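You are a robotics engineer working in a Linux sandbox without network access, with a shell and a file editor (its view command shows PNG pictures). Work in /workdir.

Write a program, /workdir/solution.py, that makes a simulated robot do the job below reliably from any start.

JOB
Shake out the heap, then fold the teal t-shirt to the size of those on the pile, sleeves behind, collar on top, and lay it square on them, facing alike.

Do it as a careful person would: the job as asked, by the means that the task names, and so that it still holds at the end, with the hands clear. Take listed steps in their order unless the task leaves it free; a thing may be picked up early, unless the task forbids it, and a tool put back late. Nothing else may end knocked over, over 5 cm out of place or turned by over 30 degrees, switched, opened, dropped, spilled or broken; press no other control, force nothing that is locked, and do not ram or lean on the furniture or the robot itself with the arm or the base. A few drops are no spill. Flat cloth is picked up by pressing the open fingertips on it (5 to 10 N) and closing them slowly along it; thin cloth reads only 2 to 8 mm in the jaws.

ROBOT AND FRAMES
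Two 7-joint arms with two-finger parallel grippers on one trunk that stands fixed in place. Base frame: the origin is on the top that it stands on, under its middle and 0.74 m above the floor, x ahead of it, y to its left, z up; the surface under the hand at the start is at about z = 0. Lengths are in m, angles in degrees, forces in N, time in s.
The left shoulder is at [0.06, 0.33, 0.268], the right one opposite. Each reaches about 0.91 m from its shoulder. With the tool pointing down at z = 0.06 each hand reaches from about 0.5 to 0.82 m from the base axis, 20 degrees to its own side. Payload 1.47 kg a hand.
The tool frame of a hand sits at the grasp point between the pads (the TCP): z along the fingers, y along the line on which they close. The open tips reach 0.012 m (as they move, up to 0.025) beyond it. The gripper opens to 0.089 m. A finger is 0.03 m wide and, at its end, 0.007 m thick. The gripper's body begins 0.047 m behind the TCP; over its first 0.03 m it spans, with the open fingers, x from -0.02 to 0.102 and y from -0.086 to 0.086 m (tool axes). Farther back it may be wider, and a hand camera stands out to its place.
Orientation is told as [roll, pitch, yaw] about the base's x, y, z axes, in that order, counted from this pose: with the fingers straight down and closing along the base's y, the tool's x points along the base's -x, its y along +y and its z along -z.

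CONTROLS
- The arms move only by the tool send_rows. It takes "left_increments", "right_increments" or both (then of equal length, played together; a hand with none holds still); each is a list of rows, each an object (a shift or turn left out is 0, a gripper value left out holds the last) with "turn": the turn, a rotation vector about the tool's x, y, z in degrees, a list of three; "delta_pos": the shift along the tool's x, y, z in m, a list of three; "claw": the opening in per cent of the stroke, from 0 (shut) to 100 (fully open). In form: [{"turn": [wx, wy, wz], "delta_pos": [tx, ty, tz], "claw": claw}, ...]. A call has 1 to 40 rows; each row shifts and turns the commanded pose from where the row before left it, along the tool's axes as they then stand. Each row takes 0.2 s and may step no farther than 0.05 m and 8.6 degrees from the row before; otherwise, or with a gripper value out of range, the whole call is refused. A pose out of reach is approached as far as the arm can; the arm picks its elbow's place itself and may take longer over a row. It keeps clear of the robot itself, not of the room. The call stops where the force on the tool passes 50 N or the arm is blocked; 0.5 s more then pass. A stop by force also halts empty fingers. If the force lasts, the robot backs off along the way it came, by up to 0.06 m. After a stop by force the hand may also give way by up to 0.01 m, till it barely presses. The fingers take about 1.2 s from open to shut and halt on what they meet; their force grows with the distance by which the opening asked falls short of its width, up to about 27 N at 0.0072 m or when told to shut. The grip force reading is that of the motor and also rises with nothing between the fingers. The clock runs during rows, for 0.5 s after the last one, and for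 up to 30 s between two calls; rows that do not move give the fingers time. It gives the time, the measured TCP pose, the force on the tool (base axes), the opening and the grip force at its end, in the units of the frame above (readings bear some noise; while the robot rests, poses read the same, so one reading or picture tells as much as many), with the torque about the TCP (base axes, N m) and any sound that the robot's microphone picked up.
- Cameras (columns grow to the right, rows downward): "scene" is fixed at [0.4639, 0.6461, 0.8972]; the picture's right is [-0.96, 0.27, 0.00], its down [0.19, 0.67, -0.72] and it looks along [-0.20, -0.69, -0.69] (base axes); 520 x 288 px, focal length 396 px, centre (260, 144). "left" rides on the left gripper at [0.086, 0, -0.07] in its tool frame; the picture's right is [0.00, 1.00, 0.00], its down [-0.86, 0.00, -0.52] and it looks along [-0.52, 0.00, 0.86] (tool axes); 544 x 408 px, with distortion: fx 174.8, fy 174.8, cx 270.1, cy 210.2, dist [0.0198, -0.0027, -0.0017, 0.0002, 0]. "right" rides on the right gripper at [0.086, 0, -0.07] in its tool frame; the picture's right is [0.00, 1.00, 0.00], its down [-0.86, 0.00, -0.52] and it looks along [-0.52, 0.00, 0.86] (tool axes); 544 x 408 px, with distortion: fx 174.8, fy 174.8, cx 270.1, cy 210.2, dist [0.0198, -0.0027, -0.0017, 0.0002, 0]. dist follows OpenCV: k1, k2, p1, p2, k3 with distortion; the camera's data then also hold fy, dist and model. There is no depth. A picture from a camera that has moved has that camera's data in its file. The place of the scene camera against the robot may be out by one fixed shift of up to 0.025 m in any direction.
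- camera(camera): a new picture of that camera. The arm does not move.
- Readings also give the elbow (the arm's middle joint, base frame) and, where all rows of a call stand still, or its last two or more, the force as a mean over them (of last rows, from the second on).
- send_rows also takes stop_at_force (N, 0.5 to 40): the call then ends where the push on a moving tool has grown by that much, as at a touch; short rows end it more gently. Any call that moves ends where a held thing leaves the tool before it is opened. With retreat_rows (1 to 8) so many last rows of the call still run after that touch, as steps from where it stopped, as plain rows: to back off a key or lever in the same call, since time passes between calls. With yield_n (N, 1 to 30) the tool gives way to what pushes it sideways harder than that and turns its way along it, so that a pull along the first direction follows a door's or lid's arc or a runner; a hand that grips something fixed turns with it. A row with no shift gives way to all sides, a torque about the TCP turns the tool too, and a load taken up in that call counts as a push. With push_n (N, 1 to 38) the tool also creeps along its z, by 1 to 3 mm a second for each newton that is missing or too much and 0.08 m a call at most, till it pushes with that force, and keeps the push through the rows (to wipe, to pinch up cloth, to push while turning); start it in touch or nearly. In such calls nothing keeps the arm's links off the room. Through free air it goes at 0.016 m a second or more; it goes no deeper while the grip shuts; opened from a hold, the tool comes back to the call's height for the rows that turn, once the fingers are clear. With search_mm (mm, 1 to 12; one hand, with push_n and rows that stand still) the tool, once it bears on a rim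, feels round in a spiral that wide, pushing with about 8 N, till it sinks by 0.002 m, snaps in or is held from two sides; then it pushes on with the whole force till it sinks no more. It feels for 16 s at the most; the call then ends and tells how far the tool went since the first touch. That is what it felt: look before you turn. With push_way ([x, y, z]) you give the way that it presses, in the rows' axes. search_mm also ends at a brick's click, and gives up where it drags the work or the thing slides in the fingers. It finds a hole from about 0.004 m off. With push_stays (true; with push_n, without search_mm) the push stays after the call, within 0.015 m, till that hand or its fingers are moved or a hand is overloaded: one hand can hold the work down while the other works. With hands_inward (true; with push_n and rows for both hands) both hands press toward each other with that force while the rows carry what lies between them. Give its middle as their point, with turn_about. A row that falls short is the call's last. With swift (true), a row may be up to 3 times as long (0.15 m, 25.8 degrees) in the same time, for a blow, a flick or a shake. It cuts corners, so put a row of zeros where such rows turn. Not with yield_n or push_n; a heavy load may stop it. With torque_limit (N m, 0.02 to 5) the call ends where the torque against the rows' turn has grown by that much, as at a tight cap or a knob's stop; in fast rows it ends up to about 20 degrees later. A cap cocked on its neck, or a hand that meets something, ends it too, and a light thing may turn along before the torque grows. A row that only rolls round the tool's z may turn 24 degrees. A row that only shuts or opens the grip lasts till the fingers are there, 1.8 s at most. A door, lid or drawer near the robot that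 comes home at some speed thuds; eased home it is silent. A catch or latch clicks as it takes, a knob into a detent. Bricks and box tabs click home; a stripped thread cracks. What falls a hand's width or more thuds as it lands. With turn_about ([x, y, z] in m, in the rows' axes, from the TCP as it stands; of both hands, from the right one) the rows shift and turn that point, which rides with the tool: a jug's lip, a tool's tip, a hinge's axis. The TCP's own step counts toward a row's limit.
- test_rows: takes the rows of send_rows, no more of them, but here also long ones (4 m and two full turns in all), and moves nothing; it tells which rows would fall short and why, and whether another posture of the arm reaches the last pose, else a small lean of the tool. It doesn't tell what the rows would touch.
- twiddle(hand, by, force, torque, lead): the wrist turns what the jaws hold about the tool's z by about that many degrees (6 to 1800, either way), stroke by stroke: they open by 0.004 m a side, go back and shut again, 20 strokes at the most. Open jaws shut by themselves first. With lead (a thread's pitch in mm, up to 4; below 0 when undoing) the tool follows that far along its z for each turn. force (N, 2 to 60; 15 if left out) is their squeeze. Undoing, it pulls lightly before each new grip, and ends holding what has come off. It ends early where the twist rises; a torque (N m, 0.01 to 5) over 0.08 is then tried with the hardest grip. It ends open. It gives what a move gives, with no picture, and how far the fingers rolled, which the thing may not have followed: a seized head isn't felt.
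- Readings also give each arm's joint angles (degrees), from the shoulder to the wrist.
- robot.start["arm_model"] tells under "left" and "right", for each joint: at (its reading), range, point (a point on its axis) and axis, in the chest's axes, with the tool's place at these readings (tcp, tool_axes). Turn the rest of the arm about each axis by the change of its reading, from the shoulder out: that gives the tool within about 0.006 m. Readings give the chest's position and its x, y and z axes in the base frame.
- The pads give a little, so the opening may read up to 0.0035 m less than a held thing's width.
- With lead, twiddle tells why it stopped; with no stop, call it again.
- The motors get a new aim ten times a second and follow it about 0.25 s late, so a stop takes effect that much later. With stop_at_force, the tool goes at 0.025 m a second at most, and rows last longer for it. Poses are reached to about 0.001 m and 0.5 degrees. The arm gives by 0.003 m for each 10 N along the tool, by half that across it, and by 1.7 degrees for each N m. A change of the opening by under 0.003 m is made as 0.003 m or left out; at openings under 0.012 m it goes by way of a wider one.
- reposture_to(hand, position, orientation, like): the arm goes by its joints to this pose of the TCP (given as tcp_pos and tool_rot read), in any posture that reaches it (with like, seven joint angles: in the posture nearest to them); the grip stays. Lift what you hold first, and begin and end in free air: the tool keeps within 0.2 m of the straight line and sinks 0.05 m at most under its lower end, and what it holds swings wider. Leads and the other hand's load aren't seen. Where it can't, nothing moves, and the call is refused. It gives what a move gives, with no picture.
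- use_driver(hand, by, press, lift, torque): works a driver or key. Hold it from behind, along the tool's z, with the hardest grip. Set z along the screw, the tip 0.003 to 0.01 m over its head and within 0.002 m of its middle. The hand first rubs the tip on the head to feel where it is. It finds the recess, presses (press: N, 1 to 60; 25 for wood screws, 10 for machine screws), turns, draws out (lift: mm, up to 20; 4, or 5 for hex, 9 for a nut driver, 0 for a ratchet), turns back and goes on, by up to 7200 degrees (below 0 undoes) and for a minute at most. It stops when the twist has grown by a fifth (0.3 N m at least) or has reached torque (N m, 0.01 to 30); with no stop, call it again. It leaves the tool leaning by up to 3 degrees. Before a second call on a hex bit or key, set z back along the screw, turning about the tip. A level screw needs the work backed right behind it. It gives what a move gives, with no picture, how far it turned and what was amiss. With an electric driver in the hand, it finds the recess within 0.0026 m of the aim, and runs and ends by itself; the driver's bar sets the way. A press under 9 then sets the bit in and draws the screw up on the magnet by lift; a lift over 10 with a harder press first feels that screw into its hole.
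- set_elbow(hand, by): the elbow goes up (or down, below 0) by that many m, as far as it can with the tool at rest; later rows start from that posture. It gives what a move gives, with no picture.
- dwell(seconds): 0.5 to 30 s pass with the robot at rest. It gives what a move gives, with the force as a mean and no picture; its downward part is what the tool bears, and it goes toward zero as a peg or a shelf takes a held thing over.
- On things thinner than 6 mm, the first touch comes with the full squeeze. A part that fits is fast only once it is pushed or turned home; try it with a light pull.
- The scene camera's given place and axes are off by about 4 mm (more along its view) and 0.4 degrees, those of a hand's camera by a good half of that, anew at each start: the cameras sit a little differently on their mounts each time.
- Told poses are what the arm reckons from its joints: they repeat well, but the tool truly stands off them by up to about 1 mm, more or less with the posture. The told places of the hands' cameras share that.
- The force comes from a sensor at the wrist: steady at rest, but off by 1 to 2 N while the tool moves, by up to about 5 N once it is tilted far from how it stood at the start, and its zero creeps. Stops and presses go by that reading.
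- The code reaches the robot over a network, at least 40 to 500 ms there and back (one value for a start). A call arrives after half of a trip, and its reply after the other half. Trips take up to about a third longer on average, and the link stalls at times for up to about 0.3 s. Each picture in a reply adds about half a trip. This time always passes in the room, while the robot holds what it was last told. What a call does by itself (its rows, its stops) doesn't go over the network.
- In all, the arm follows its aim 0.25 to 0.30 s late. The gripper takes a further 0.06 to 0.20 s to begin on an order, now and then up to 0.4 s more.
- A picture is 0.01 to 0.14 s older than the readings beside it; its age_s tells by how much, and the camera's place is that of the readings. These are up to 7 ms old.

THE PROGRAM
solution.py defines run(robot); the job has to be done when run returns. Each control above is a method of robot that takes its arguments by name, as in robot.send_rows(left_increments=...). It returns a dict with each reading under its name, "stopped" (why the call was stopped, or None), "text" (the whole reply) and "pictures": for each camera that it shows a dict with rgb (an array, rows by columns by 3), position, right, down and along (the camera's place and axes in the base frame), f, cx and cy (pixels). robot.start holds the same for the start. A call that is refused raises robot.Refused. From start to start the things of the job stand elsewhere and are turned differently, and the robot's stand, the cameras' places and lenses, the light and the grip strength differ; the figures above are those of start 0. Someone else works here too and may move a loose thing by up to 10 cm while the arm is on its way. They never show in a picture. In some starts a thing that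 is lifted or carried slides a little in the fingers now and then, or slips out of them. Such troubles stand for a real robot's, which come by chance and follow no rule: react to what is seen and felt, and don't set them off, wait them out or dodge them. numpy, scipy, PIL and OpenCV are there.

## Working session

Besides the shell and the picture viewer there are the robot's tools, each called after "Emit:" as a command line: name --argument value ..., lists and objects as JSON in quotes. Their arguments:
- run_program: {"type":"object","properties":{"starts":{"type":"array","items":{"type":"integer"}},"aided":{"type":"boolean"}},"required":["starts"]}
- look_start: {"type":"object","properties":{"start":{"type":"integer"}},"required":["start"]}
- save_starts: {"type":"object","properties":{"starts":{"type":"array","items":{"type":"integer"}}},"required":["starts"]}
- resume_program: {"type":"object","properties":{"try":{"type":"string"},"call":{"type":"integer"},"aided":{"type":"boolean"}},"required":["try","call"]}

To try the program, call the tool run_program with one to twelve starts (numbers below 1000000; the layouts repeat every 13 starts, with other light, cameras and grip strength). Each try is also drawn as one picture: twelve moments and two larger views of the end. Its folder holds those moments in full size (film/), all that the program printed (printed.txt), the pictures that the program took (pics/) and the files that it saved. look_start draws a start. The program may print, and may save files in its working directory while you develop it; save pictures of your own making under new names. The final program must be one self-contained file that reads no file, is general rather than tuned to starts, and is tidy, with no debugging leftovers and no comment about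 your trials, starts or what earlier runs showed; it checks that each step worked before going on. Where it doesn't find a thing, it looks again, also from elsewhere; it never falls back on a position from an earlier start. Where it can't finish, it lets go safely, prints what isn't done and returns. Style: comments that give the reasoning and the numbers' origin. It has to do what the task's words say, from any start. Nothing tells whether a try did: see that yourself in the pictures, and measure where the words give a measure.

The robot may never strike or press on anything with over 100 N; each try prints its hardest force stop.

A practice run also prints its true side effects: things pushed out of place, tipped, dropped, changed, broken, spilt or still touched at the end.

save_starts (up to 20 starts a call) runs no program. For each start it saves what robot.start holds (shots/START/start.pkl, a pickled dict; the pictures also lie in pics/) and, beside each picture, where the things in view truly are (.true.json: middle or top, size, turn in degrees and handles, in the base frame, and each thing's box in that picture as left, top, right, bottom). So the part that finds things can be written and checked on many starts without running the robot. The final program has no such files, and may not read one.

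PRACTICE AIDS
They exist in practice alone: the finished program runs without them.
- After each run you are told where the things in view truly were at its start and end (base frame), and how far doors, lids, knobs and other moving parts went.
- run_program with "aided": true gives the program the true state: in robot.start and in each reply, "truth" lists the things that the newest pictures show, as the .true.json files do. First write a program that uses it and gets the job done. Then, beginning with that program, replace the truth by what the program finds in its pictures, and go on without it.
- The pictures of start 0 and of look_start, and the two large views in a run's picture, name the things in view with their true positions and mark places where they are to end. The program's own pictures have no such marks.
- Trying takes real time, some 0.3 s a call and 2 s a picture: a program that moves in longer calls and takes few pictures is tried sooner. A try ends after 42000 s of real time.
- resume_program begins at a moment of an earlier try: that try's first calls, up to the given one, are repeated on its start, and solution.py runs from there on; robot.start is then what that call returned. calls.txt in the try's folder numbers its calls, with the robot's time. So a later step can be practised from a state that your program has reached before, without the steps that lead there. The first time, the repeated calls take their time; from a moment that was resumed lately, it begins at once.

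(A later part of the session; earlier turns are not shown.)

```bash
cd /workdir/dev; cat src/c_body.py src/d_sight.py
```

```text
# ---------------------------------------------------------------- moving the arms

def subdivide(waypoints, step, turn):
    """Poses along waypoints (... by m by 6), at most step m and turn degrees apart.

    All leading entries share the number of poses, so that two hands stay in time."""
    legs = np.diff(waypoints, axis=-2)
    need = np.maximum(np.linalg.norm(legs[..., :3], axis=-1) / step,
                      (np.abs(legs[..., 3]) + np.linalg.norm(legs[..., 4:], axis=-1)) / turn)
    counts = np.ceil(need.reshape(-1, need.shape[-1]).max(0) - 1e-6).astype(int)
    counts[-1] = max(counts[-1], 1)
    return np.concatenate([waypoints[..., i, None, :] + legs[..., i, None, :] * (np.arange(1, n + 1) / n)[:, None]
                           for i, n in enumerate(counts) if n], axis=-2)


def nearest(balls_a, balls_b):
    """Least gap between two arms' balls; leading axes broadcast."""
    squares = ((balls_a ** 2).sum(-1)[..., :, None] + (balls_b ** 2).sum(-1)[..., None, :]
               - 2 * balls_a @ balls_b.swapaxes(-1, -2))
    return (np.sqrt(np.maximum(squares, 0)) - Arm.RADII[:, None] - Arm.RADII).min((-1, -2))


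class Step:
    """One stretch of a hand's route: its choices and their drawbacks, in seconds.

    A fresh step takes an empty hand, over the top, to one of the poses in choices (n by 6).
    In later steps (n by waypoints by 6) the hand turns evenly to the last waypoint's yaw and
    lean, which count from the hand's bearing as it took the cloth. Waypoints that are places
    alone (n by waypoints by 3) leave the bearing as it is."""

    def __init__(self, choices, costs=0.0, fresh=False):
        self.choices = np.asarray(choices, float)
        self.costs = np.broadcast_to(costs, len(self.choices))
        self.fresh = fresh


STAY = Step(np.zeros((1, 0, 3)))
CLEAR = 0.09      # the height at which empty fingers travel, above the heap's rim and the pile


class Routes:
    """The routes of one hand that are still in the running, step by step."""

    def __init__(self, body, hand):
        self.body, self.hand, self.arm = body, hand, body.arms[hand]
        self.q = body.joints(hand)[None]
        self.last = body.aim[hand][None]
        self.taken = body.taken_at[hand][None]
        self.cost, self.margin = np.zeros(1), np.ones(1)
        self.balls = np.zeros((1, 0, len(Arm.RADII), 3), np.float32)
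        self.waypoints = []
        self.now = body.margins(hand, self.q)[0][0]

    def ways(self, step):
        """Every route continued by every choice, from its last pose on; whose continuation
        each is, and what the choice costs."""
        parent, choice = np.divmod(np.arange(len(self.q) * len(step.choices)), len(step.choices))
        last, ends = self.last[parent], step.choices[choice]
        if step.fresh:
            ends[:, 3] = self.arm.wound(self.q[parent], last, ends, self.body.room.ahead)
            ways = np.stack([last, last, ends, ends], 1)
            ways[:, 1:3, 2] = np.maximum(ways[:, 1:3, 2], CLEAR)
        else:
            ways = np.repeat(last[:, None], 1 + ends.shape[1], 1)
            ways[:, 1:, :3] = ends[..., :3]
            if ends.shape[2] == 6:
                taken, end = self.taken[parent], ends[:, -1]
                end = pose_from(end[:, :3], pose_axes(end) @ TOOL_DOWN @ pose_axes(taken), end[:, 3] + taken[:, 3])
                ways[..., 3:] = np.linspace(last[:, 3:], end[:, 3:], ways.shape[1], axis=1)
        # Only those are worth trying that leave the wrist, 0.27 m behind the fingertips, in
        # reach and free.
        wrists = ways[:, -1, :3] - 0.27 * pose_axes(ways[:, -1])[:, :, 2]
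        reach = np.linalg.norm(wrists - self.arm.points[0], axis=1)
        room = np.minimum.reduce([self.body.room.clearance(wrists, 0.045), reach - 0.17, 0.74 - reach])
        worth = room >= min(0, room.max() - 0.01)
        return ways[worth], parent[worth], step.costs[choice[worth]]

    def extend(self, fresh, ways, parent, cost, paths, partner=None, idle=None):
        """Keeps the best continuations. partner is the path of the other hand's fingers where
        that hand moves too, idle the other arm's balls where it does not."""
        body = self.body
        q, nimble = self.arm.follow(self.q[parent], paths)
        margin, balls = body.margins(self.hand, q)
        short = np.linalg.norm(balls[..., -1, :] + TIP * pose_axes(paths)[..., 2] - paths[..., :3], axis=-1)
        margin = np.minimum(margin, 0.03 - 5 * short)
        # A hand in a tight spot may leave it: the shortfall is forgiven at first, unless it grows.
        fade = body.fade(self.balls.shape[1] + np.arange(paths.shape[1]))
        margin = margin + max(0, body.WANTED_MARGIN - self.now) * fade * (margin > self.now - 0.001)
        if idle is not None:
            margin = np.minimum(margin, nearest(balls, idle) + body.too_close() * fade)
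        margin = margin.min(1)
        # Joint travel stands for time. Near a singular posture the joints race and the real
        # arm may go another way than foreseen, so such routes are made dear.
        travel = np.abs(np.diff(np.concatenate([self.q[parent, None], q], 1), axis=1)).max(2).sum(1)
        cost = (cost + self.cost[parent] + body.penalty(margin) + travel / 1.5
                + 4 * np.maximum(0, 1 - nimble.min(1) / 0.035) ** 2 * 3)
        if partner is not None:
            # Two hands that each keep to their side of the middle between them cannot meet.
            apart = paths[..., :3] - partner
            apart /= np.linalg.norm(apart, axis=-1, keepdims=True) + 1e-9
            near = balls[:, :, Arm.WRIST:] - (paths[..., None, :3] + partner[:, None]) / 2
            side = (np.einsum("ntbi,nti->ntb", near, apart) - Arm.RADII[Arm.WRIST:]).min((1, 2))
            cost += 30 * np.maximum(0, 0.01 - side)
        taken = ways[:, -1] if fresh else self.taken[parent]
        # The last joint has a stop, so a grip that looks dear now may be the only one that can
        # go on: the best few of each way to take the cloth are kept.
        order = np.argsort(cost)
        order = order[cost[order] < cost[order[0]] + 50]
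        family = np.round(taken[order, 3] / 90)
        keep = np.concatenate([order[family == f][:max(3, 10 // len(set(family)))] for f in set(family)])
        keep = keep[np.argsort(cost[keep])][:12]
        old = parent[keep]
        self.waypoints = [w[old] for w in self.waypoints] + [ways[keep, 1:]]
        self.balls = np.concatenate([self.balls[old], balls[keep]], 1)
        self.margin = np.minimum(self.margin[old], margin[keep])
        self.q, self.last, self.taken, self.cost = q[keep, -1], ways[keep, -1], taken[keep], cost[keep]


class Body:
    """The two arms: absolute poses, routes that are checked against the room, and pictures."""

    WANTED_MARGIN = 0.025    # more clearance than this earns a route nothing
    LEAST_MARGIN = 0.002

    def __init__(self, robot):
        self.robot = robot
        self.reading = dict(robot.start)
        chest = np.array(robot.start["chest position"])
        self.arms = {h: Arm(robot.start["arm_model"][h], chest) for h in HANDS}
        self.aim = {h: self.measured(h) for h in HANDS}
        self.taken_at = dict(self.aim)
        self.holding = set()
        self.room = None

    def measured(self, hand, near_yaw=0.0):
        turn = Rotation.from_euler("xyz", self.reading[hand + "_tool_rot"], degrees=True)
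        axes = turn.as_matrix() @ TOOL_DOWN
        return pose_from(self.reading[hand + "_tcp_pos"] + TIP * axes[:, 2], axes, near_yaw)

    def joints(self, hand):
        return np.radians(self.reading[hand + "_joint angles"])

    def balls(self, hand):
        return self.arms[hand].balls(self.joints(hand))

    def gap(self, hand):
        return self.reading[hand + "_finger_gap"]

    def force(self, hand):
        return np.array(self.reading[hand + "_wrist_force"])

    def picture(self, camera):
        return self.robot.camera(camera=camera)["pictures"][camera]

    # ---- checking routes

    def margins(self, hand, q):
        """The room that postures q leave, and their balls.

        Nearness to a joint's limit counts as lack of room, too: 1 degree as 2 mm."""
        arm = self.arms[hand]
        balls = arm.balls(q)
        spare = np.degrees(np.minimum(q - arm.limits[:, 0], arm.limits[:, 1] - q))
        spare[..., 3] = np.minimum(spare[..., 3], np.degrees(q[..., 3]) - 30)   # a stretched elbow

        def from_column(base):
            return from_segment(balls, [*base, 0], [*base, 0.30]) - 0.068 - Arm.RADII

        # The fingers (the last ball) are meant to touch the table.
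        gaps = [self.room.clearance(balls, Arm.RADII)[..., 1:], (balls[..., 2] - Arm.RADII + 0.01)[..., :-1],
                from_column(arm.base)[..., Arm.WRIST:], from_column(self.arms[OTHER[hand]].base),
                0.002 * (spare - 4)]
        return np.minimum.reduce([g.min(-1) for g in gaps]), balls

    def penalty(self, margin):
        return (100 * np.maximum(0, self.WANTED_MARGIN - margin)
                + (margin < self.LEAST_MARGIN) * (100 - 1000 * margin))

    @staticmethod
    def fade(index):
        return np.clip(1.3 - 0.3 * index, 0, 1)

    def too_close(self):
        return max(0, self.WANTED_MARGIN - nearest(self.balls("left"), self.balls("right")))

    def search(self, steps):
        """The best way through steps (a list for one hand, or two lists of equal length).

        Gives each step's waypoints by hand, the least margin on the way, and the cost."""
        hands = list(steps)
        routes = [Routes(self, h) for h in hands]
        for pair in zip(*steps.values()):
            ways, parents, costs = zip(*(r.ways(step) for r, step in zip(routes, pair)))
            longest = max(2, *(w.shape[1] for w in ways))
            ways = [np.pad(w, [(0, 0), (0, longest - w.shape[1]), (0, 0)], "edge") for w in ways]
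            paths = np.split(subdivide(np.concatenate(ways), 0.06, 22), [len(ways[0])])
            for i, hand in enumerate(hands):
                other = ({"partner": paths[1 - i][..., :3].mean(0)} if len(hands) == 2
                         else {"idle": self.balls(OTHER[hand])})
                routes[i].extend(pair[i].fresh, ways[i], parents[i], costs[i], paths[i], **other)
        if len(hands) == 1:
            picks, margin, cost = [0], routes[0].margin[0], routes[0].cost[0]
        else:
            a, b = routes
            forgiven = self.too_close() * self.fade(np.arange(a.balls.shape[1]))
            between = np.array([(nearest(balls, b.balls) + forgiven).min(1) for balls in a.balls])
            total = a.cost[:, None] + b.cost + self.penalty(between)
            picks = np.unravel_index(np.argmin(total), total.shape)
            margin, cost = min(a.margin[picks[0]], b.margin[picks[1]], between[picks]), total[picks]
        legs = [{h: r.waypoints[k][i] for h, r, i in zip(hands, routes, picks)}
                for k in range(len(routes[0].waypoints))]
        return legs, margin, cost

    def aside(self, hand):
        """A step that takes an empty hand to an easy place near its own arm."""
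        base, aim = self.arms[hand].base, self.aim[hand]
        outward = self.room.left * np.sign(base[1])
        places = [(0.18, -0.28), (0.26, -0.12), (0.26, 0.03), (0.24, 0.16), (0.18, 0.28), (0.1, 0.36)]
        return Step([pose(base + ahead * self.room.ahead + out * outward, z, aim[3] + turn)
                     for ahead, out in places for z in (0.12, 0.24) for turn in (-80, 0, 80)], fresh=True)

    def detour(self, hand):
        """A short first step that gets an empty hand out of an awkward place."""
        aim = self.aim[hand]
        shifts = [0.1 * direction(self.room.angle + d) for d in range(0, 360, 60)]
        return Step([pose(aim[:2] + shift, max(aim[2] + rise, CLEAR), aim[3], aim[4:] * 0.3)
                     for shift in shifts for rise in (-0.06, 0.06)], fresh=True)

    def best(self, steps):
        """As search. Where room is short, an idle, empty hand makes way, and empty hands may
        set off by a detour; the legs that this adds are joined to the first one."""
        found = self.search(steps)
        first = next(iter(steps))
        idle = OTHER[first]
        tries = []
        if idle not in steps and idle not in self.holding:
            tries.append({**steps, idle: [self.aside(idle)] + [STAY] * (len(steps[first]) - 1)})
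        if any(s[0].fresh for s in steps.values()):
            tries += [{h: [self.detour(h) if s[0].fresh else STAY] + s for h, s in t.items()}
                      for t in [steps] + tries]
        for attempt in tries:
            if found[1] > 0.008:
                break
            legs, margin, cost = self.search(attempt)
            if cost < found[2]:
                extra = 1 + len(legs) - len(steps[first])
                start = {h: np.vstack([leg[h] for leg in legs[:extra]]) for h in attempt}
                found = [start] + [{h: leg[h] for h in steps} for leg in legs[extra:]], margin, cost
        return found

    def plan(self, steps, what):
        """As best, but gives the waypoints alone, and fails where even the best has no room."""
        legs, margin, _ = self.best(steps)
        if margin < self.LEAST_MARGIN:
            raise Failure(f"the arms have no room for {what} ({margin:.3f} m)")
        return legs

    # ---- sending rows

    def send(self, paths, openings=None, **options):
        """Plays poses, one a row. openings maps a hand to one opening in m, or one for each row."""
        count = len(next(iter(paths.values())))
        for first in range(0, count, 40):
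            rows = {}
            for hand, path in paths.items():
                poses = np.vstack([self.aim[hand], path[first:first + 40]])
                back = pose_axes(poses).swapaxes(1, 2)
                tcp = poses[:, :3] - TIP * back[:, 2]
                shifts = (back[:-1] @ np.diff(tcp, axis=0)[..., None])[..., 0]
                turns = Rotation.from_matrix(back[:-1] @ back[1:].swapaxes(1, 2)).as_rotvec(degrees=True)
                rows[hand] = [{"delta_pos": s.tolist(), "turn": t.tolist()} for s, t in zip(shifts, turns)]
                if openings and hand in openings:
                    for row, opening in zip(rows[hand], np.broadcast_to(openings[hand], count)[first:]):
                        row["claw"] = float(np.clip(100 * opening / STROKE, 0, 100))
                self.aim[hand] = poses[-1]
            reply = self.robot.send_rows(**{h + "_increments": r for h, r in rows.items()}, **options)
            self.reading.update(reply)
            for hand in paths:
                now = self.measured(hand, self.aim[hand][3])
                # Under load the arm gives way, so there the pose asked for is the better guess.
                loaded = np.linalg.norm(self.force(hand)) > 3 and np.linalg.norm((now - self.aim[hand])[:3]) < 0.01
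                if reply["stopped"] or "push_n" in options or not loaded:
                    self.aim[hand] = now
            if reply["stopped"]:
                return reply["stopped"]
        return None

    def move(self, legs, openings=None, speed=0.22, rest=0, **options):
        """Goes through the waypoints of legs at speed (m/s), then stands still for rest rows."""
        hands = list(legs[0])
        ways = {h: self.aim[h][None] for h in hands}
        for leg in legs:
            count = len(next(iter(leg.values())))
            ways = {h: np.vstack([way, leg[h] if h in leg else way[[-1] * count]]) for h, way in ways.items()}
        ways = np.array(list(ways.values()))
        swift = speed > 0.225
        # A row lasts 0.2 s, and may turn by 8.6 degrees (a swift one by 25.8).
        paths = subdivide(ways, speed * 0.2, 20 if swift else 8.2)
        if swift:
            # Half steps at both ends, so that the hand sets off and arrives gently.
            first, last = (ways[:, :1] + paths[:, :1]) / 2, paths[:, -1:]
            before = paths[:, -2:-1] if paths.shape[1] > 1 else first
            paths = np.concatenate([first, paths[:, :-1], (before + last) / 2, last], 1)
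            options["swift"] = True
        paths = np.concatenate([paths] + [paths[:, -1:]] * rest, 1)
        return self.send(dict(zip(hands, paths)), openings, **options)

    def go(self, legs, openings=None, **options):
        """As move, for moves that nothing should stop."""
        stopped = self.move(legs, openings, **options)
        if stopped:
            raise Failure(stopped)

    def grip(self, openings):
        """Only opens or shuts; such a row lasts till the fingers are there."""
        self.send({h: self.aim[h][None] for h in openings}, openings)

    def untwist(self, hand):
        """The upper arm's roll creeps over many moves, toward singular postures; this brings it
        back, as far as there is room, with the hand in free air."""
        now = self.joints(hand)
        if abs(now[2]) < np.radians(40):
            return
        least = min(0.012, self.margins(hand, now[None])[0][0])
        for goal in self.arms[hand].untwisting(now)[:4:-2]:
            margin, balls = self.margins(hand, np.linspace(now, goal, 12))
            if min(margin.min(), nearest(balls, self.balls(OTHER[hand])).min()) >= least:
                break
        else:
            return
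        try:
            self.reading.update(self.robot.reposture_to(
                hand=hand, position=self.reading[hand + "_tcp_pos"],
                orientation=self.reading[hand + "_tool_rot"], like=np.degrees(goal).tolist()))
        except self.robot.Refused:
            return      # the arm works on as it stands
        self.aim[hand] = self.measured(hand)


# ---------------------------------------------------------------- seeing the table from above

CELL = 0.002                                # the size of a cell of the top view, about one pixel
CAMERA_PLACE = np.array([0.086, 0, -0.095])  # a hand camera from the fingertips, and its axes
CAMERA_AXES = np.array([[0, 1, 0], [-0.856, 0, -0.517], [-0.517, 0, 0.856]])


def tealness(rgb):
    """Green over red: about 0.7 on the shirts, in light and shade, and under 0.2 on all else."""
    rgb = cv2.GaussianBlur(rgb, (0, 0), 0.7).astype(np.float32)
    return (rgb[..., 1] - rgb[..., 0]) / (rgb[..., 1] + 8)


def warmth(rgb):
    """Red over blue: about 0.8 on the print, 0.45 on the wooden board, near 0 on the table."""
    rgb = cv2.GaussianBlur(rgb, (0, 0), 0.7).astype(np.float32)
    return (rgb[..., 0] - rgb[..., 2]) / (rgb[..., 0] + 8)


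def covered_by_arms(picture, balls, radii):
    mask = np.zeros(picture["rgb"].shape[:2], np.uint8)
    ring = np.stack([np.cos(np.arange(12) * np.pi / 6), np.sin(np.arange(12) * np.pi / 6)], 1)
    for centre, radius in zip(balls, radii):
        ray = centre - picture["position"]
        if ray @ picture["along"] < 0.2 * np.linalg.norm(ray):
            continue
        side = unit(np.cross(ray, picture["down"]))
        u, v, _ = project(picture, centre + radius * ring @ [side, unit(np.cross(ray, side))])
        outline = np.clip(np.stack([u, v], 1), -2000, 2000).astype(np.int32)
        cv2.fillPoly(mask, [cv2.convexHull(outline)], 1)
    return mask > 0


class TopView:
    """Pictures laid onto a level plane. Rows run away from the wall, columns to the right."""

    def __init__(self, room, shots, height=0.004):
        self.room = room
        self.shots = shots
        self.origin = np.array([-0.03, -0.08])     # depth and run of the first cell
        depth, run = np.meshgrid(np.arange(-0.03, room.DEPTH + 0.06, CELL),
                                 np.arange(-0.08, room.LENGTH + 0.02, CELL), indexing="ij")
        self.xy = room.place(depth[..., None], run[..., None])
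        points = np.dstack([self.xy, np.full(depth.shape, height)])
        self.rgb = np.zeros(depth.shape + (3,), np.uint8)
        self.teal = np.zeros(depth.shape, np.float32)
        self.warm = np.zeros(depth.shape, np.float32)
        self.least_teal = np.full(depth.shape, 9, np.float32)
        best = np.zeros(depth.shape)
        for picture, hidden in shots:
            rgb, seen = sample(picture, picture["rgb"], points, hidden)
            teal = tealness(rgb)
            # Each cell is taken from the picture that looks down on it most steeply.
            rays = picture["position"] - points
            steep = seen * rays[..., 2] / np.linalg.norm(rays, axis=2)
            use = steep > best
            best = np.maximum(best, steep)
            self.rgb[use], self.teal[use], self.warm[use] = rgb[use], teal[use], warmth(rgb)[use]
            self.least_teal[seen] = np.minimum(self.least_teal, np.maximum(teal, warmth(rgb) - 0.2))[seen]
        self.seen = best > 0
        self.least_teal[~self.seen] = 0

    def cell(self, xy):
        """Row and column (not rounded) of base frame points."""
        return (np.stack([self.room.depth(xy), self.room.run(xy)], -1) - self.origin) / CELL

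    def at(self, image, xy):
        rc = np.rint(self.cell(xy)).astype(int)
        return image[np.clip(rc[..., 0], 0, image.shape[0] - 1), np.clip(rc[..., 1], 0, image.shape[1] - 1)]

    def cloth_parts(self, without=False):
        """The patches of cloth, the largest first, each with the share of wood around it."""
        labels, count = ndimage.label(ndimage.binary_opening((self.least_teal > 0.33) & ~np.asarray(without)))
        bare = self.seen & (self.teal < 0.25)
        wood = self.warm > np.median(self.warm[bare]) + 0.17
        sizes = np.bincount(labels.ravel(), minlength=count + 1)[1:] * CELL ** 2
        parts = []
        for k in np.argsort(-sizes)[:np.sum(sizes > 0.006)]:
            mask = ndimage.binary_fill_holes(labels == k + 1)
            ring = ndimage.binary_dilation(mask, iterations=6) & ~mask & bare
            parts.append((mask, wood[ring].sum() / max(ring.sum(), 1)))
        return parts


class Eyes:
    """Takes the hand cameras to where they see a stretch of the table."""

    def __init__(self, body):
        self.body = body
        self.lens = {h: body.robot.start["pictures"][h] for h in HANDS}
        self.blind = {h: own_gripper(self.lens[h]) for h in HANDS}

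    def shot(self, hand):
        """A picture, and the pixels in it that the robot itself covers."""
        picture = self.body.picture(hand)
        own = Arm.WRIST
        balls = np.vstack([self.body.balls(OTHER[hand]), self.body.balls(hand)[:own]])
        radii = np.concatenate([Arm.RADII, Arm.RADII[:own]]) + 0.005
        return picture, self.blind[hand] | covered_by_arms(picture, balls, radii)

    def viewpoints(self, hand, points, centres, heights=(0.30, 0.37)):
        """A step to poses with the camera over one of centres, dearer the more of points it misses."""
        goals = np.array([pose(c, z, yaw, -tilt * direction(yaw))
                          for c in centres for z in heights for tilt in (0, 14, 28)
                          for yaw in self.body.room.angle + np.arange(-180, 180, 45)])
        axes = pose_axes(goals)
        cameras = goals[:, :3].copy()
        goals[:, :3] -= axes @ CAMERA_PLACE
        targets = np.column_stack([points, np.zeros(len(points))])
        costs = []
        for camera, tool in zip(cameras, axes):
            right, down, along = CAMERA_AXES @ tool.T
            u, v, seen = project({**self.lens[hand], "position": camera, "right": right,
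                                  "down": down, "along": along}, targets)
            seen[seen] = ~self.blind[hand][v[seen].astype(int), u[seen].astype(int)]
            slant = np.linalg.norm(targets[:, :2] - camera[:2], axis=1) / camera[2]
            costs.append(25 * (1 - seen.mean()) + 3 * slant.mean())
        order = np.argsort(costs)[:90]
        return Step(goals[order], np.array(costs)[order], fresh=True)
```

```bash
cd /workdir/dev; cat src/e_steps.py src/f_shirt.py src/g_pile.py
```

```text
# ---------------------------------------------------------------- steps that routes are made of

def leans(*sizes):
    return np.array([(0, 0)] + [size * direction(d) for size in sizes for d in range(0, 360, 45)])


HIGH_LEANS = leans(25, 45, 65, 85)     # under the shelf a raised hand has to lie nearly level
LOW_LEANS = leans(15, 30, 45, 60)


def pitches(way, sizes, sideways=(0,)):
    """Leans toward way (below 0: away from it), which turn held cloth about its own edge."""
    return np.array([size * way + side * across(way) for size in sizes for side in sideways])


def through(points, turn=0.0, twists=(0,), choices=HIGH_LEANS, weight=1.0, liked=(0, 0)):
    """A step through points that ends turned by turn and any of twists, with any lean in choices."""
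    ends = np.array([[turn + twist, *lean] for twist in twists for lean in choices])
    ways = np.zeros((len(ends), len(points), 6))
    ways[..., :3], ways[..., 3:] = points, ends[:, None]
    costs = np.abs(ends[:, 0] - turn) + np.linalg.norm(ends[:, 1:] - liked, axis=1)
    return Step(ways, weight * costs / 60)


def arc(start, end, height, count=6):
    """Points on an arch from start to end (each x, y, z) that rises by height."""
    angles = np.pi * np.arange(1, count + 1) / count
    points = start + (np.asarray(end) - start) * (1 - np.cos(angles))[:, None] / 2
    points[:, 2] += height * np.sin(angles)
    return points


class Pinch:
    """A place to pinch cloth. The fingers stand open along the line out, and meet at point.

    With one_sided, the inner finger stays on point and the outer one sweeps the cloth's edge
    up to it, so that the rest of the cloth is not drawn along."""

    HOVER = 0.012

    def __init__(self, point, out, opening=READY, one_sided=False, twists=(0,), lean=(0, 0), surface=0.002):
        self.point, self.out, self.opening = np.asarray(point, float), unit(out), opening
        self.reach = opening / 2 if one_sided else 0.0
        self.twists, self.lean, self.surface = twists, lean, surface

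    def approach(self):
        """A step to just over the cloth.

        The hand may tilt about the closing line only, so that both fingers touch alike; the
        lower corner of the 0.03 m wide fingers then comes first."""
        ways, costs = [], []
        for twist in self.twists:
            out = direction(heading(self.out) + twist)
            for yaw in heading(out) + np.array([-90, 90]):
                for tilt in (0, -12, 12, -24, 24, -36, 36):
                    z = self.surface + self.HOVER + 0.015 * abs(np.sin(np.radians(tilt)))
                    ways.append(pose(self.point + self.reach * out, z, yaw, tilt * direction(yaw)))
                    costs.append(np.sum((ways[-1][4:] - self.lean) ** 2) / 18 ** 2 + abs(twist) / 20)
        return Step(ways, costs, fresh=True)


# ---------------------------------------------------------------- the shirt's shape

class Outline:
    """The outline of the flat shirt, as measured in top views: x across from its middle, y down
    from the collar's tips. Each stretch is named after the part that it bounds."""

    HALF = [("collar", 0, 0.012), ("collar", 0.033, 0.009), ("collar", 0.052, 0.0),
            ("shoulder", 0.066, 0.013), ("sleeve", 0.136, 0.042), ("sleeve", 0.195, 0.072),
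            ("sleeve", 0.247, 0.106), ("sleeve", 0.203, 0.188), ("side", 0.163, 0.180),
            ("side", 0.154, 0.26), ("hem", 0.150, 0.42), (None, 0, 0.42)]
    LENGTH, HALF_WIDTH = 0.42, 0.152

    def __init__(self):
        points, normals, names = [], [], []
        for (name, *a), (_, *b) in zip(self.HALF, self.HALF[1:]):
            step = np.subtract(b, a)
            count = max(1, round(np.linalg.norm(step) / 0.008))
            points += [a + step * (k + 0.5) / count for k in range(count)]
            normals += [-across(unit(step))] * count
            names += [name] * count
        self.points = np.vstack([points, np.multiply(points, [-1, 1])])
        self.normals = np.vstack([normals, np.multiply(normals, [-1, 1])])
        self.names = np.array(names * 2)

    def top_edge(self, x):
        """y of the shoulder line at x."""
        return np.interp(abs(x), *np.array([p[1:] for p in self.HALF[:7]]).T)


OUTLINE = Outline()


class Frame:
    """Axes on the table for a flat thing: y runs along down, x a quarter turn to its right.

    So on a shirt that lies face down, x points to its wearer's left."""

    def __init__(self, origin, down):
        self.origin, self.down = np.asarray(origin, float), unit(down)
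        self.side = -across(self.down)

    def at(self, x, y):
        return self.origin + np.multiply.outer(x, self.side) + np.multiply.outer(y, self.down)

    def local(self, points):
        return (points - self.origin) @ np.array([self.side, self.down]).T


class Cloth:
    """The shirt's silhouette in a top view."""

    def __init__(self, view, mask):
        self.view, self.mask = view, mask
        self.points = view.xy[mask]
        self.area = mask.sum() * CELL ** 2
        self.centre = self.points.mean(0)
        self.print_shows = (mask & (view.warm > 0.55)).sum() * CELL ** 2 > 1e-4
        inside, outside = ndimage.distance_transform_edt(mask), ndimage.distance_transform_edt(~mask)
        self.distance = ndimage.gaussian_filter((outside - inside + mask - 0.5) * CELL, 1.0)
        by_depth, by_run = np.gradient(ndimage.gaussian_filter(self.distance, 1.5), CELL)
        self.outward = -by_depth[..., None] * view.room.ahead - by_run[..., None] * view.room.left
        self.rim = mask & (inside < 1.2)

    def tip_near(self, point):
        """Where to pinch the tip at a point of the rim, and the way that it points."""
        away = np.linalg.norm(self.points - point, axis=1)
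        grasp = self.points[away < 0.028].mean(0)
        return grasp, unit(grasp - self.points[away < 0.07].mean(0))

    def farthest(self, way):
        reach = self.points @ way
        return self.points[reach > reach.max() - 0.004].mean(0)

    def edge(self, point, out, within=0.05):
        """Where the cloth ends on the line through point along out, over a finger's width."""
        along, beside = ((self.points - point) @ np.array([out, across(out)]).T).T
        near = (np.abs(along) < within)
        ends = [along[near & (np.abs(beside - b) < 0.004)].max(initial=-within) for b in (-0.01, 0, 0.01)]
        return point + out * np.median(ends)

    def sharpest(self, count=6):
        """Points of the rim with the least cloth around them: most often sleeves and corners."""
        around = ndimage.gaussian_filter(self.mask.astype(np.float32), 0.022 / CELL)[self.rim]
        found = []
        for point in self.view.xy[self.rim][np.argsort(around)]:
            if len(found) < count and all(np.linalg.norm(point - other) > 0.05 for other in found):
                found.append(point)
        return found

    def agreement(self, placings, slack):
        """How well each point of the outline meets the rim (0 to 1), for placings (n by 3: the
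        collar's place and the heading toward the hem)."""
        down = direction(placings[:, 2]).T
        axes = np.stack([-across(down.T).T, down], 1)
        points = placings[:, None, :2] + OUTLINE.points @ axes
        facing = (self.view.at(self.outward, points) * (OUTLINE.normals @ axes)).sum(-1)
        return np.exp(-(self.view.at(self.distance, points) / slack) ** 2) * np.clip((facing - 0.6) / 0.3, 0, 1)

    def match(self):
        """Lays the outline on the silhouette so that most of it meets the rim, even where only
        a part of the shirt lies flat. The collar counts most, as nothing else has its shape.

        Gives the shirt's frame and the share that meets of each part, by name and side."""
        weight = np.array([{"collar": 3, "shoulder": 2, "sleeve": 1}.get(name, 0.5) for name in OUTLINE.names])
        rim, outward = self.view.xy[self.rim][::3], self.outward[self.rim][::3]
        facing = np.degrees(np.arctan2(outward[:, 1], outward[:, 0]))
        # The middle of the collar is tried at each point of the rim.
        placings = np.vstack([np.column_stack([rim + 0.012 * direction(facing + turn).T, facing + turn + 180])
                              for turn in range(-20, 21, 5)])
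        steps = np.stack(np.meshgrid(*[[-1, 0, 1]] * 3), -1).reshape(-1, 3) * [1, 1, 250]
        for keep, step, slack in ((40, 0.006, 0.012), (20, 0.004, 0.009), (10, 0.002, 0.007), (4, 0.001, 0.007)):
            best = placings[np.argsort(self.agreement(placings, slack) @ weight)[-keep:]]
            placings = (best[:, None] + step * steps).reshape(-1, 3)
        best = placings[np.argmax(self.agreement(placings, 0.007) @ weight)]
        meets = self.agreement(best[None], 0.010)[0]
        shares = {(name, side): meets[(OUTLINE.names == name) & (OUTLINE.points[:, 0] * side > 0)].mean()
                  for name in set(OUTLINE.names) for side in (-1, 1)}
        return Frame(best[:2], direction(best[2])), shares


# ---------------------------------------------------------------- the pile

def rectangle(points):
    """Middle, direction of the longer side, width and length of the least rectangle round points."""
    middle, (a, b), angle = cv2.minAreaRect(points.astype(np.float32))
    return np.array(middle), direction(angle + 90 * (b > a)), min(a, b) + CELL, max(a, b) + CELL


def crossing(starts, ends):
    """The point nearest to some lines."""
    flats = [np.eye(3) - np.outer(unit(b - a), unit(b - a)) for a, b in zip(starts, ends)]
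    return np.linalg.solve(sum(flats), sum(flat @ a for flat, a in zip(flats, starts)))


class Pile:
    """The folded shirts on their board. The frame starts in the middle of the collar's end."""

    BOARD = 0.02      # how far the board stands out around them

    def __init__(self, room, shots):
        """From two pictures, the first taken from straight above, where no side of it shows."""
        prints = []
        for shot in shots:
            view, mask = self.patch(room, shot, 0.05)
            spot = mask & ndimage.binary_erosion(view.warm > 0.55)
            if spot.sum() * CELL ** 2 < 3e-4:
                raise Failure("the print on the pile's top shirt was not seen")
            prints.append(above(view.xy[spot].mean(0), 0.05))
        kite = crossing([picture["position"] for picture, _ in shots], prints)
        self.top = kite[2]
        # The top shirt is widest about half its thickness below its top.
        view, mask = self.patch(room, shots[0], self.top - 0.012)
        self.middle, along, self.width, self.length = rectangle(view.xy[mask])
        whole = view.seen[ndimage.binary_dilation(mask, iterations=2)].all()
        if not (whole and 0.015 < self.top < 0.15 and mask.sum() * CELL ** 2 > 0.85 * self.width * self.length):
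            raise Failure("the pile was not seen whole")
        # The print lies on the chest, beyond the middle as seen from the collar.
        down = along * np.sign((kite[:2] - self.middle) @ along)
        self.frame = Frame(self.middle - down * self.length / 2, down)

    @staticmethod
    def patch(room, shot, height):
        view = TopView(room, [shot], height)
        on_wood = [mask for mask, wood in view.cloth_parts() if wood > 0.2]
        if not on_wood:
            raise Failure("the pile was not found")
        return view, on_wood[0]

    def outside(self, points):
        """How far points lie outside it, seen from above."""
        beyond = np.abs(self.frame.local(points[..., :2]) - [0, self.length / 2]) - [self.width / 2, self.length / 2]
        return np.linalg.norm(np.maximum(beyond, 0), axis=-1)

    def distance(self, points):
        return np.hypot(self.outside(points), np.maximum(points[..., 2] - self.top, 0))

    def corners(self):
        return self.frame.at(np.array([-1, 1, 1, -1]) * self.width / 2, np.array([0, 0, 1, 1]) * self.length)
```

```bash
cd /workdir/dev; cat src/h_job.py
```

```text
# ---------------------------------------------------------------- the job

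TRAVEL = 0.45                              # speed of an empty hand
SIDES = {"left": -1, "right": 1}           # which way each hand lies along the table
ANY_TWIST = (0, -30, 30, -60, 60, 90)
V = dict(hold_x=0.115, hold_across=True, fold_across=True, hem_hands=2, carry_bite=0.035)


def note(*args, **more):
    pass


class Worker:
    """Looking, taking and letting go: what all steps of the job are made of."""

    def __init__(self, robot):
        self.body = Body(robot)
        self.eyes = Eyes(self.body)
        self.room = self.body.room = find_room([robot.start["pictures"][h] for h in HANDS])

    def spot(self, depth, run, z):
        return above(self.room.place(depth, run), z)

    def area(self, depths, runs):
        return np.array([self.room.place(d, r) for d in np.linspace(*depths, 5) for r in np.linspace(*runs, 7)])

    def look(self, areas, roam=0.09):
        """Pictures of an area for each hand, from at most roam beside its middle."""
        shifts = roam * np.array([a * self.room.ahead + b * self.room.left for a in (-1, 0, 1) for b in (-1, 0, 1)])
        steps = {h: [self.eyes.viewpoints(h, points, points.mean(0) + shifts)] for h, points in areas.items()}
        self.body.go(self.body.plan(steps, "a look"), {h: READY for h in areas}, speed=TRAVEL)
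        shots = [self.eyes.shot(h) for h in areas]
        for hand in areas:
            self.body.untwist(hand)
        return shots

    def halves(self, attempt):
        """The table's halves, to be looked at from another place at each attempt."""
        depths = [(0.1, 0.55), (0.02, 0.35), (0.25, 0.6)][attempt]
        return {"left": self.area(depths, (0.1, 0.55)), "right": self.area(depths, (0.62, 1.08))}

    def find_shirt(self, areas=None):
        """The shirt as it lies. Where it is not seen whole, the free hands look from elsewhere."""
        areas = areas or {"left": self.area((0.02, 0.45), (0.14, 0.45)), "right": self.area((0.02, 0.45), (0.35, 0.66))}
        for attempt in range(3):
            view = TopView(self.room, self.look({h: a for h, a in areas.items() if h not in self.body.holding}))
            parts = [mask for mask, wood in view.cloth_parts(self.room.pile.outside(view.xy) < 0.012) if wood < 0.2]
            areas = self.halves(attempt)
            if parts:
                cloth = Cloth(view, parts[0])
                around = ndimage.binary_dilation(cloth.mask, iterations=3) & ~cloth.mask
                note("view", view=view, cloth=cloth, seen=view.seen[around].mean())
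                if view.seen[around].mean() > (0.6 if self.body.holding else 0.96) or attempt == 2:
                    return cloth
                some = cloth.points[::len(cloth.points) // 30]
                areas = {h: some - 0.08 * (1 + attempt) * side * self.room.left for h, side in SIDES.items()}
        raise Failure("the shirt was not found")

    def find_pile(self):
        """Measures the pile from above, searching the table for it where need be."""
        middle = self.room.pile.middle if self.room.pile else None
        for attempt in range(3):
            if middle is None:
                view = TopView(self.room, self.look(self.halves(attempt)), 0.04)
                on_wood = [mask for mask, wood in view.cloth_parts() if wood > 0.2]
                if not on_wood:
                    continue
                middle = view.xy[on_wood[0]].mean(0)
            try:
                self.room.pile = Pile(self.room, self.look_down_on(middle))
                note("pile", pile=self.room.pile)
                return self.room.pile
            except Failure as failure:
                note("no pile", why=failure)
                middle = None
        raise Failure("the pile was not found")

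    def nearest_hand(self, point):
        return "left" if self.room.run(point) < self.room.LENGTH / 2 else "right"

    def look_down_on(self, middle):
        """Two pictures of what lies at middle: from straight above, and from 0.12 m beside that."""
        hand = self.nearest_hand(middle)
        ring = middle + 0.18 * direction(np.arange(0, 360, 15)).T
        aside = 0.12 * unit(self.room.place(0.15, self.room.LENGTH / 2) - middle)
        return (self.look({hand: ring}, 0.025)
                + self.look({hand: np.vstack([(ring + middle) / 2] + [middle + 2 * aside] * len(ring))}, 0.025))

    def take(self, leg, pinches):
        """Goes along leg to the pinches, presses with 7 N and closes the fingers slowly."""
        body = self.body
        body.go([leg], {h: p.opening for h, p in pinches.items()}, speed=TRAVEL)
        shut = np.array([0, 0.2, 0.4, 0.6, 0.8, 1, 1])
        paths = {}
        for hand, pinch in pinches.items():
            closing = pose_axes(body.aim[hand])[:, 1]
            inward = -closing * np.sign(closing[:2] @ pinch.out) * pinch.reach
            paths[hand] = body.aim[hand] + np.outer(shut, [*inward, 0, 0, 0])
            body.taken_at[hand] = body.aim[hand]
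        body.holding |= set(pinches)
        body.send(paths, {h: p.opening * (1 - shut) for h, p in pinches.items()}, push_n=7)
        self.check_hold()

    def check_hold(self):
        # Two layers of the cloth read 2.7 mm in the jaws.
        for hand in self.body.holding:
            if self.body.gap(hand) < 0.0012:
                raise Failure(f"the {hand} hand holds no cloth")

    def carry(self, legs, **options):
        self.body.go(legs, **options)
        self.check_hold()

    def release(self, opening=0.03):
        """Opens the hands that hold, and draws them back out of the cloth."""
        body, hands = self.body, list(self.body.holding)
        body.holding.clear()
        back = {h: body.aim[h] - [*0.03 * pose_axes(body.aim[h])[:, 2], 0, 0, 0] for h in hands}
        body.send({h: np.array([body.aim[h], back[h]]) for h in hands}, {h: opening for h in hands})

    def let_go(self):
        """Lowers whatever is held onto the table, and opens the hands."""
        body = self.body
        for hand in [h for h in body.holding if body.aim[h][2] > 0.12]:
            place = self.spot(0.2, np.clip(self.room.run(body.aim[hand]), 0.2, 0.55), 0.08)
            legs, margin, _ = body.best({hand: [through([place], 0, range(-180, 181, 60), LOW_LEANS, 0.1)]})
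            if margin >= body.LEAST_MARGIN:
                body.move(legs)
        if body.holding:
            self.release(READY)

    def first_with_room(self, options, what, enough=0.008):
        """The first of options (pairs of a label and steps) that leaves enough room, or else the
        cheapest; gives its label and legs."""
        found = []
        for label, steps in options:
            legs, margin, cost = self.body.best(steps)
            note("plan", what=what, margin=margin, cost=cost)
            if margin >= enough:
                return label, legs
            if margin >= self.body.LEAST_MARGIN:
                found.append((cost, label, legs))
        if not found:
            raise Failure(f"the arms have no room for {what}")
        return min(found, key=lambda f: f[0])[1:]


class Job(Worker):
    """Shakes the shirt out, lays it flat on its face, folds it, and turns it over onto the pile."""

    # ---- shaking out

    def free_end(self):
        """The run at which the free part of the table ends."""
        return np.clip(self.room.run(self.room.pile.corners()).min(), 0.6, 0.66)

    def hang(self, cloth, tips):
        """The left hand lifts the shirt by one of tips, shakes it, and trails it along the table."""
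        end = self.free_end()

        def option(tip):
            grasp, out = cloth.tip_near(tip)
            pinch = Pinch(grasp, across(out), 0.05, twists=ANY_TWIST, surface=0.006)
            twists = (-90, 0, 90)
            # The shirt is 0.5 m long from corner to corner.
            way = [self.spot(0.17, end - 0.24, 0.42), self.spot(0.17, end - 0.06, 0.5), self.spot(0.15, end - 0.31, 0.27)]
            first = above(0.7 * grasp + 0.3 * self.room.place(0.17, end - 0.3), 0.22)
            return pinch, {"left": [pinch.approach(), through([first], 0, (-50, 0, 50), HIGH_LEANS, 0.3)]
                           + [through([point], 0, twists, HIGH_LEANS, 0.2) for point in way]
                           + [through([self.spot(0.14, end - 0.56, 0.03)], 0, twists, LOW_LEANS, 0.5)]}

        pinch, legs = self.first_with_room(map(option, tips), "lifting the shirt")
        self.take(legs[0], {"left": pinch})
        self.carry(legs[1:4], speed=0.35)
        self.shake([0, 0, -0.11], 3)
        note("hung")
        self.carry(legs[4:], speed=0.3)
        note("trailed")

    def shake(self, stroke, times):
        body = self.body
        rows = np.outer([1, 0] * times + [0], [*stroke, 0, 0, 0])
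        stopped = body.send({h: body.aim[h] + rows for h in body.holding}, swift=True)
        if stopped:
            raise Failure(stopped)

    def shake_out(self, cloth, tips, hangs):
        """Hangs the shirt from one end after another, and spreads it between the last two.

        What trails farthest behind the hand is a sleeve or a corner of the hem. Spread between a
        sleeve and the opposite corner, the shirt shows its collar and both shoulders."""
        for count in range(1, hangs + 3):
            self.hang(cloth, tips)
            cloth = self.find_shirt({"right": self.area((0.03, 0.3), (0.3, 0.62))})
            tips = [cloth.farthest(-self.room.left)]
            # From a true end it trails 0.37 m or more.
            length = np.linalg.norm(tips[0] - self.body.aim["left"][:2])
            note("length", length=length)
            if count >= hangs and length > 0.36:
                return self.spread(*cloth.tip_near(tips[0]))
            self.release()
        raise Failure("the shirt stays tangled")

    def spread(self, grasp, out):
        """The right hand takes the trailing end; both hands pull the shirt taut in the air, shake
        it and lay it down toward the wall."""
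        body, room, middle = self.body, self.room, self.free_end() - 0.27
        pinch = Pinch(grasp, across(out), twists=ANY_TWIST, surface=0.006)
        held = {"left": body.aim["left"][:2], "right": grasp}
        width = np.linalg.norm(held["left"] - grasp)
        turn, twists = wrap(heading(room.left) - heading(held["left"] - grasp)), (-40, 0, 40)

        def place(hand, depth, width, z):
            return self.spot(depth, middle + SIDES[hand] * width / 2, z)

        def laying(hand, depth, width):
            return [through([place(hand, depth / 2 + 0.03, width, 0.19)], turn, twists, HIGH_LEANS, 0.3),
                    through([place(hand, 0.06, width, 0.02)], turn, twists, LOW_LEANS, 1)]

        def lifting(hand, depth):
            top = place(hand, depth, width, 0.40)
            return [pinch.approach() if hand == "right" else STAY,
                    through([above(0.6 * held[hand] + 0.4 * top[:2], 0.2)], 0.4 * turn, twists, HIGH_LEANS, 0.3),
                    through([top], turn, twists, HIGH_LEANS, 0.3)] + laying(hand, depth, 0.43)

        depth, legs = self.first_with_room(((d, {h: lifting(h, d) for h in HANDS}) for d in (0.36, 0.32, 0.27)),
                                           "spreading the shirt")
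        self.take(legs[0], {"right": pinch})
        self.carry(legs[1:3], speed=0.3)
        for widest in np.arange(0.48, width + 0.01, -0.03):
            legs, margin, _ = body.search({h: [Step([[place(h, depth, widest, 0.40)]])] for h in HANDS})
            if margin >= body.LEAST_MARGIN:
                body.move(legs, speed=0.025, stop_at_force=2.5)
                break
        width = np.linalg.norm((body.aim["left"] - body.aim["right"])[:2]) - 0.02
        note("stretched", width=width)
        self.carry([{h: [[*place(h, depth, width, 0.40), *body.aim[h][3:]]] for h in HANDS}])
        self.shake([*0.06 * room.ahead, -0.02], 2)
        self.carry(body.plan({h: laying(h, depth, width) for h in HANDS}, "laying the shirt down"), speed=0.2)
        self.release()
        note("spread")

    # ---- laying it flat

    def flat_places(self):
        """Frames for the flat shirt, hem at the wall, the roomiest first. It only just fits between
        the wall and the robot's feet."""
        room = self.room
        feet = np.array([arm.base for arm in self.body.arms.values()] + [[0, 0]])
        found = []
        for run in np.arange(0.3, 0.5, 0.02):
            for depth in np.arange(0.455, 0.41, -0.005):
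                frame = Frame(room.place(depth, run), room.ahead)
                outline = frame.at(*OUTLINE.points.T)
                if np.linalg.norm(outline[:, None] - feet, axis=2).min() > 0.058:
                    break
            # The hands will work at the shoulders and the cuffs.
            hands = frame.at(np.array([-0.21, -0.11, 0.11, 0.21]), np.array([0.13, 0.07, 0.07, 0.13]))
            cramped = np.maximum(0, 0.24 - np.linalg.norm(hands[:, None] - feet[:2], axis=2)) ** 2
            on_board = max(0, Pile.BOARD + 0.02 - room.pile.outside(outline).min())
            found.append((10 * cramped.sum() - depth + 3 * on_board, frame))
        return [frame for _, frame in sorted(found, key=lambda f: f[0])]

    def spread_by_shoulders(self, cloth, frame):
        """Lifts the shirt by its shoulders, shakes it and lays it down, drawing it from the wall.

        The cloth stays on the same side of the fingers all the while, so no edge is turned over."""
        x, pinches = V["hold_x"], {}
        for hand, side in SIDES.items():
            edge = cloth.edge(frame.at(side * x, OUTLINE.top_edge(x)), -frame.down, 0.025)
            if V["hold_across"]:
                bite = 0.03
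                pinches[hand] = Pinch(edge + bite * frame.down, -frame.down, one_sided=True, twists=(0, -20, 20))
            else:
                bite = 0.018
                pinches[hand] = Pinch(edge + bite * frame.down, side * frame.side + 0.4 * frame.down, one_sided=True, twists=(0, -20, 20))
        y = OUTLINE.top_edge(x) + bite
        half = np.linalg.norm(pinches["left"].point - pinches["right"].point) / 2 - 0.002
        hanging = OUTLINE.LENGTH - y

        def route(hand, goal):
            turn, across_by = wrap(heading(goal.down) - heading(frame.down)), SIDES[hand] * half
            wall = self.room.depth(goal.origin)

            def to(y, z, sizes, weight, liked=0):
                return through([above(goal.at(across_by, y), z)], turn, (-15, 0, 15),
                               pitches(goal.down, sizes, (-25, 0, 25)), weight, liked * goal.down)

            first = above(0.6 * pinches[hand].point + 0.4 * goal.at(across_by, wall - 0.2), 0.2)
            return [pinches[hand].approach(), through([first], 0.4 * turn, (-15, 0, 15), LOW_LEANS, 0.5),
                    to(wall - 0.18, hanging + 0.05, (0, 25, 45, 60, 75), 0.5),
                    to(wall - 0.025, hanging + 0.02, (50, 65, 80), 0.5),
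                    to((wall - 0.025 + y) / 2 + 0.01, hanging / 2, (0, 20, 40, 60), 0.5),
                    to(y, 0.018, (-30, -15, 0, 15, 30), 3, 15 if V["hold_across"] else 0)]

        _, legs = self.first_with_room(((goal, {h: route(h, goal) for h in HANDS}) for goal in self.flat_places()[:4]),
                                       "laying the shirt flat", 0.005)
        self.take(legs[0], pinches)
        self.carry(legs[1:3], speed=0.3)
        self.shake([*-0.06 * self.room.ahead, -0.02], 2)
        note("shoulders up", photos=True)
        self.carry(legs[3:], speed=0.15)
        note("laid flat", photos=True)
        self.release()

    def lay_flat(self):
        """Works on the shirt, however it lies, till it lies flat on its face."""
        laid = False
        for _ in range(8):
            cloth = self.find_shirt()
            frame, meets = cloth.match()
            note("match", cloth=cloth, frame=frame, meets=meets)
            collar = min(meets["collar", -1], meets["collar", 1]) > 0.8 and cloth.area > 0.065
            shoulders = collar and meets["shoulder", -1] + meets["shoulder", 1] > 1.3
            if laid and cloth.area > 0.105:
                return cloth, frame
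            laid = shoulders and not cloth.print_shows and frame.down @ self.room.ahead > -0.2
            if V.get("any_face"):
                laid = shoulders
            if laid:
                self.spread_by_shoulders(cloth, frame)
            elif shoulders:
                # It comes to lie face down if the left hand last holds it by its wearer's right
                # side, and each hanging leads to the other side.
                side = 1 if meets["sleeve", 1] > meets["sleeve", -1] else -1
                wearers_right = (side == 1) == cloth.print_shows
                self.shake_out(cloth, [cloth.farthest(unit(side * frame.side - 0.4 * frame.down))], 1 if wearers_right else 2)
            else:
                # Tips at the wall are those that were held last time.
                tips = sorted(cloth.sharpest(), key=lambda tip: self.room.depth(tip) < 0.14)
                self.shake_out(cloth, tips, V.get("hangs", 2))
        raise Failure("the shirt would not lie flat")

    # ---- folding

    def folding(self, pinch, goal, rise, height):
        """Steps that take a pinched edge over to goal. The fingers end up pointing back along the
        flap, so that its edge is left turned over."""
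        back = unit(pinch.point - goal)
        points = arc(above(pinch.point, 0.003), above(goal, height), rise)
        return [pinch.approach(), through(points[:3], 0, (0, -15, 15), pitches(back, range(-20, 61, 20), (-20, 0, 20)), 1, 30 * back),
                through(points[3:], 0, (0, -15, 15), pitches(back, range(-15, 76, 15), (-20, 0, 20)), 3,
                        45 * back - np.asarray(pinch.lean))]

    def fold_over(self, options, what):
        """Makes the cheapest of some folds; each maps hands to the arguments of folding."""
        pinches, legs = self.first_with_room((({h: fold[0] for h, fold in option.items()},
                                               {h: self.folding(*fold) for h, fold in option.items()})
                                              for option in options), what, 1)
        self.take(legs[0], pinches)
        self.carry(legs[1:], speed=0.15)
        note("folded " + what, photos=True)
        self.release()

    def fold_sides(self, cloth, frame):
        """Folds each side onto the back: first by the cuff, then by the corner of the hem."""
        x, y = frame.local(cloth.points).T
        hem = np.percentile(y, 99.5)
        for side in (-1, 1):
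            out = side * frame.side
            cuff = cloth.tip_near(cloth.points[np.argmax(side * x - (y > 0.27))])[0]
            corner = frame.at(side * OUTLINE.HALF_WIDTH, min(hem, self.room.depth(frame.origin) - 0.02) - 0.03)
            for start, rise in ((cuff, 0.065), (corner, 0.03)):
                edge = cloth.edge(start, out)
                if V["fold_across"]:
                    pinch = Pinch(edge - 0.028 * out, out, one_sided=True, twists=(0, -20, 20))
                else:
                    point = edge - 0.014 * out - self.room.ahead * max(0, 0.085 - self.room.depth(edge))
                    pinch = Pinch(point, frame.down, 0.035, twists=(0, -20, 20), lean=-30 * out)
                far, along = frame.local(pinch.point)
                # The creases run together a little toward the hem, which must not show at the end.
                crease = self.room.pile.width / 2 + 0.002 - 0.025 * along
                goal = frame.at(2 * side * crease - far, along)
                self.fold_over([{h: (pinch, goal, rise, 0.02)} for h in HANDS], "a side")
            if V.get("looks") and side == -1:
                self.find_shirt()

    def fold_hem(self, cloth, frame):
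        """Folds the hem up over the back."""
        hem = frame.local(cloth.edge(frame.at(0, OUTLINE.LENGTH), frame.down, 0.08))[1]
        y = min(hem - 0.02, self.room.depth(frame.origin) - 0.035)
        # The bend itself takes up about 0.02 m of cloth.
        to = 2 * self.room.pile.length - y - 0.005
        if V["hem_hands"] == 2:
            fold = {h: (Pinch(frame.at(side * 0.058, y), frame.side, 0.035, lean=-30 * side * frame.side, surface=0.006),
                        frame.at(side * 0.058, to), 0.09, 0.03) for h, side in SIDES.items()}
            options = [fold]
        else:
            options = [{h: (Pinch(frame.at(0, y), frame.side, 0.075, surface=0.006), frame.at(0, to), 0.09, 0.03)}
                       for h in HANDS]
        self.fold_over(options, "the hem")

    # ---- onto the pile

    def stack(self, cloth, frame):
        """Lifts the packet by its fold and lays it on the pile, collar first, which turns it over."""
        pile, bite = self.find_pile(), V["carry_bite"]
        x, y = frame.local(cloth.points).T
        length = np.percentile(y, 99.5)
        band = x[(y > length - 0.06) & (y < length - 0.02)]
        edge = cloth.edge(frame.at((band.min() + band.max()) / 2, length), frame.down)
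        length = frame.local(edge)[1]
        pinch = Pinch(edge - bite * frame.down, frame.down, bite + 0.015, one_sided=True, surface=0.015)
        hanging, goal = length - bite, pile.frame
        end = (pile.length + length) / 2 - bite
        turn = wrap(heading(goal.down) - heading(-frame.down))
        note("packet", length=length, width=band.max() - band.min())

        def to(point, z, turn, way, sizes, weight, liked=0):
            return through([above(point, z)], turn, (0,), pitches(way, sizes, (-8, 0, 8)), weight, liked * way)

        high, some = pile.top + hanging + 0.05, range(-45, 46, 15)
        steps = [pinch.approach(),
                 to(pinch.point - 0.3 * hanging * frame.down, 0.5 * hanging, 0, frame.down, some, 0.5),
                 to(pinch.point - 0.4 * hanging * frame.down, high, 0, frame.down, some, 0.5),
                 to(goal.at(0, end - hanging - 0.02), high, turn, -goal.down, some, 0.5),
                 to(goal.at(0, end - hanging - 0.01), high - 0.045, turn, -goal.down, some, 0.5),
                 to(goal.at(0, end), pile.top + 0.025, turn, -goal.down, some, 3, 30)]
        hand, legs = self.first_with_room(((h, {h: steps}) for h in HANDS), "carrying the folded shirt", 1)
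        self.take(legs[0], {hand: pinch})
        note("packet pinched", photos=True)
        self.carry(legs[1:3], speed=0.15)
        note("packet up", photos=True)
        self.carry(legs[3:4], speed=0.2, rest=3)
        note("over pile", photos=True)
        self.carry(legs[4:], speed=0.1)
        note("on pile", photos=True)
        self.release()

    def run(self):
        for hand in HANDS:
            self.body.untwist(hand)
        self.find_pile()
        cloth, frame = self.lay_flat()
        self.fold_sides(cloth, frame)
        self.fold_hem(self.find_shirt(), frame)
        self.stack(self.find_shirt(), frame)
        note("end", view=TopView(self.room, self.look_down_on(self.room.pile.middle)[:1], 0.06))
```

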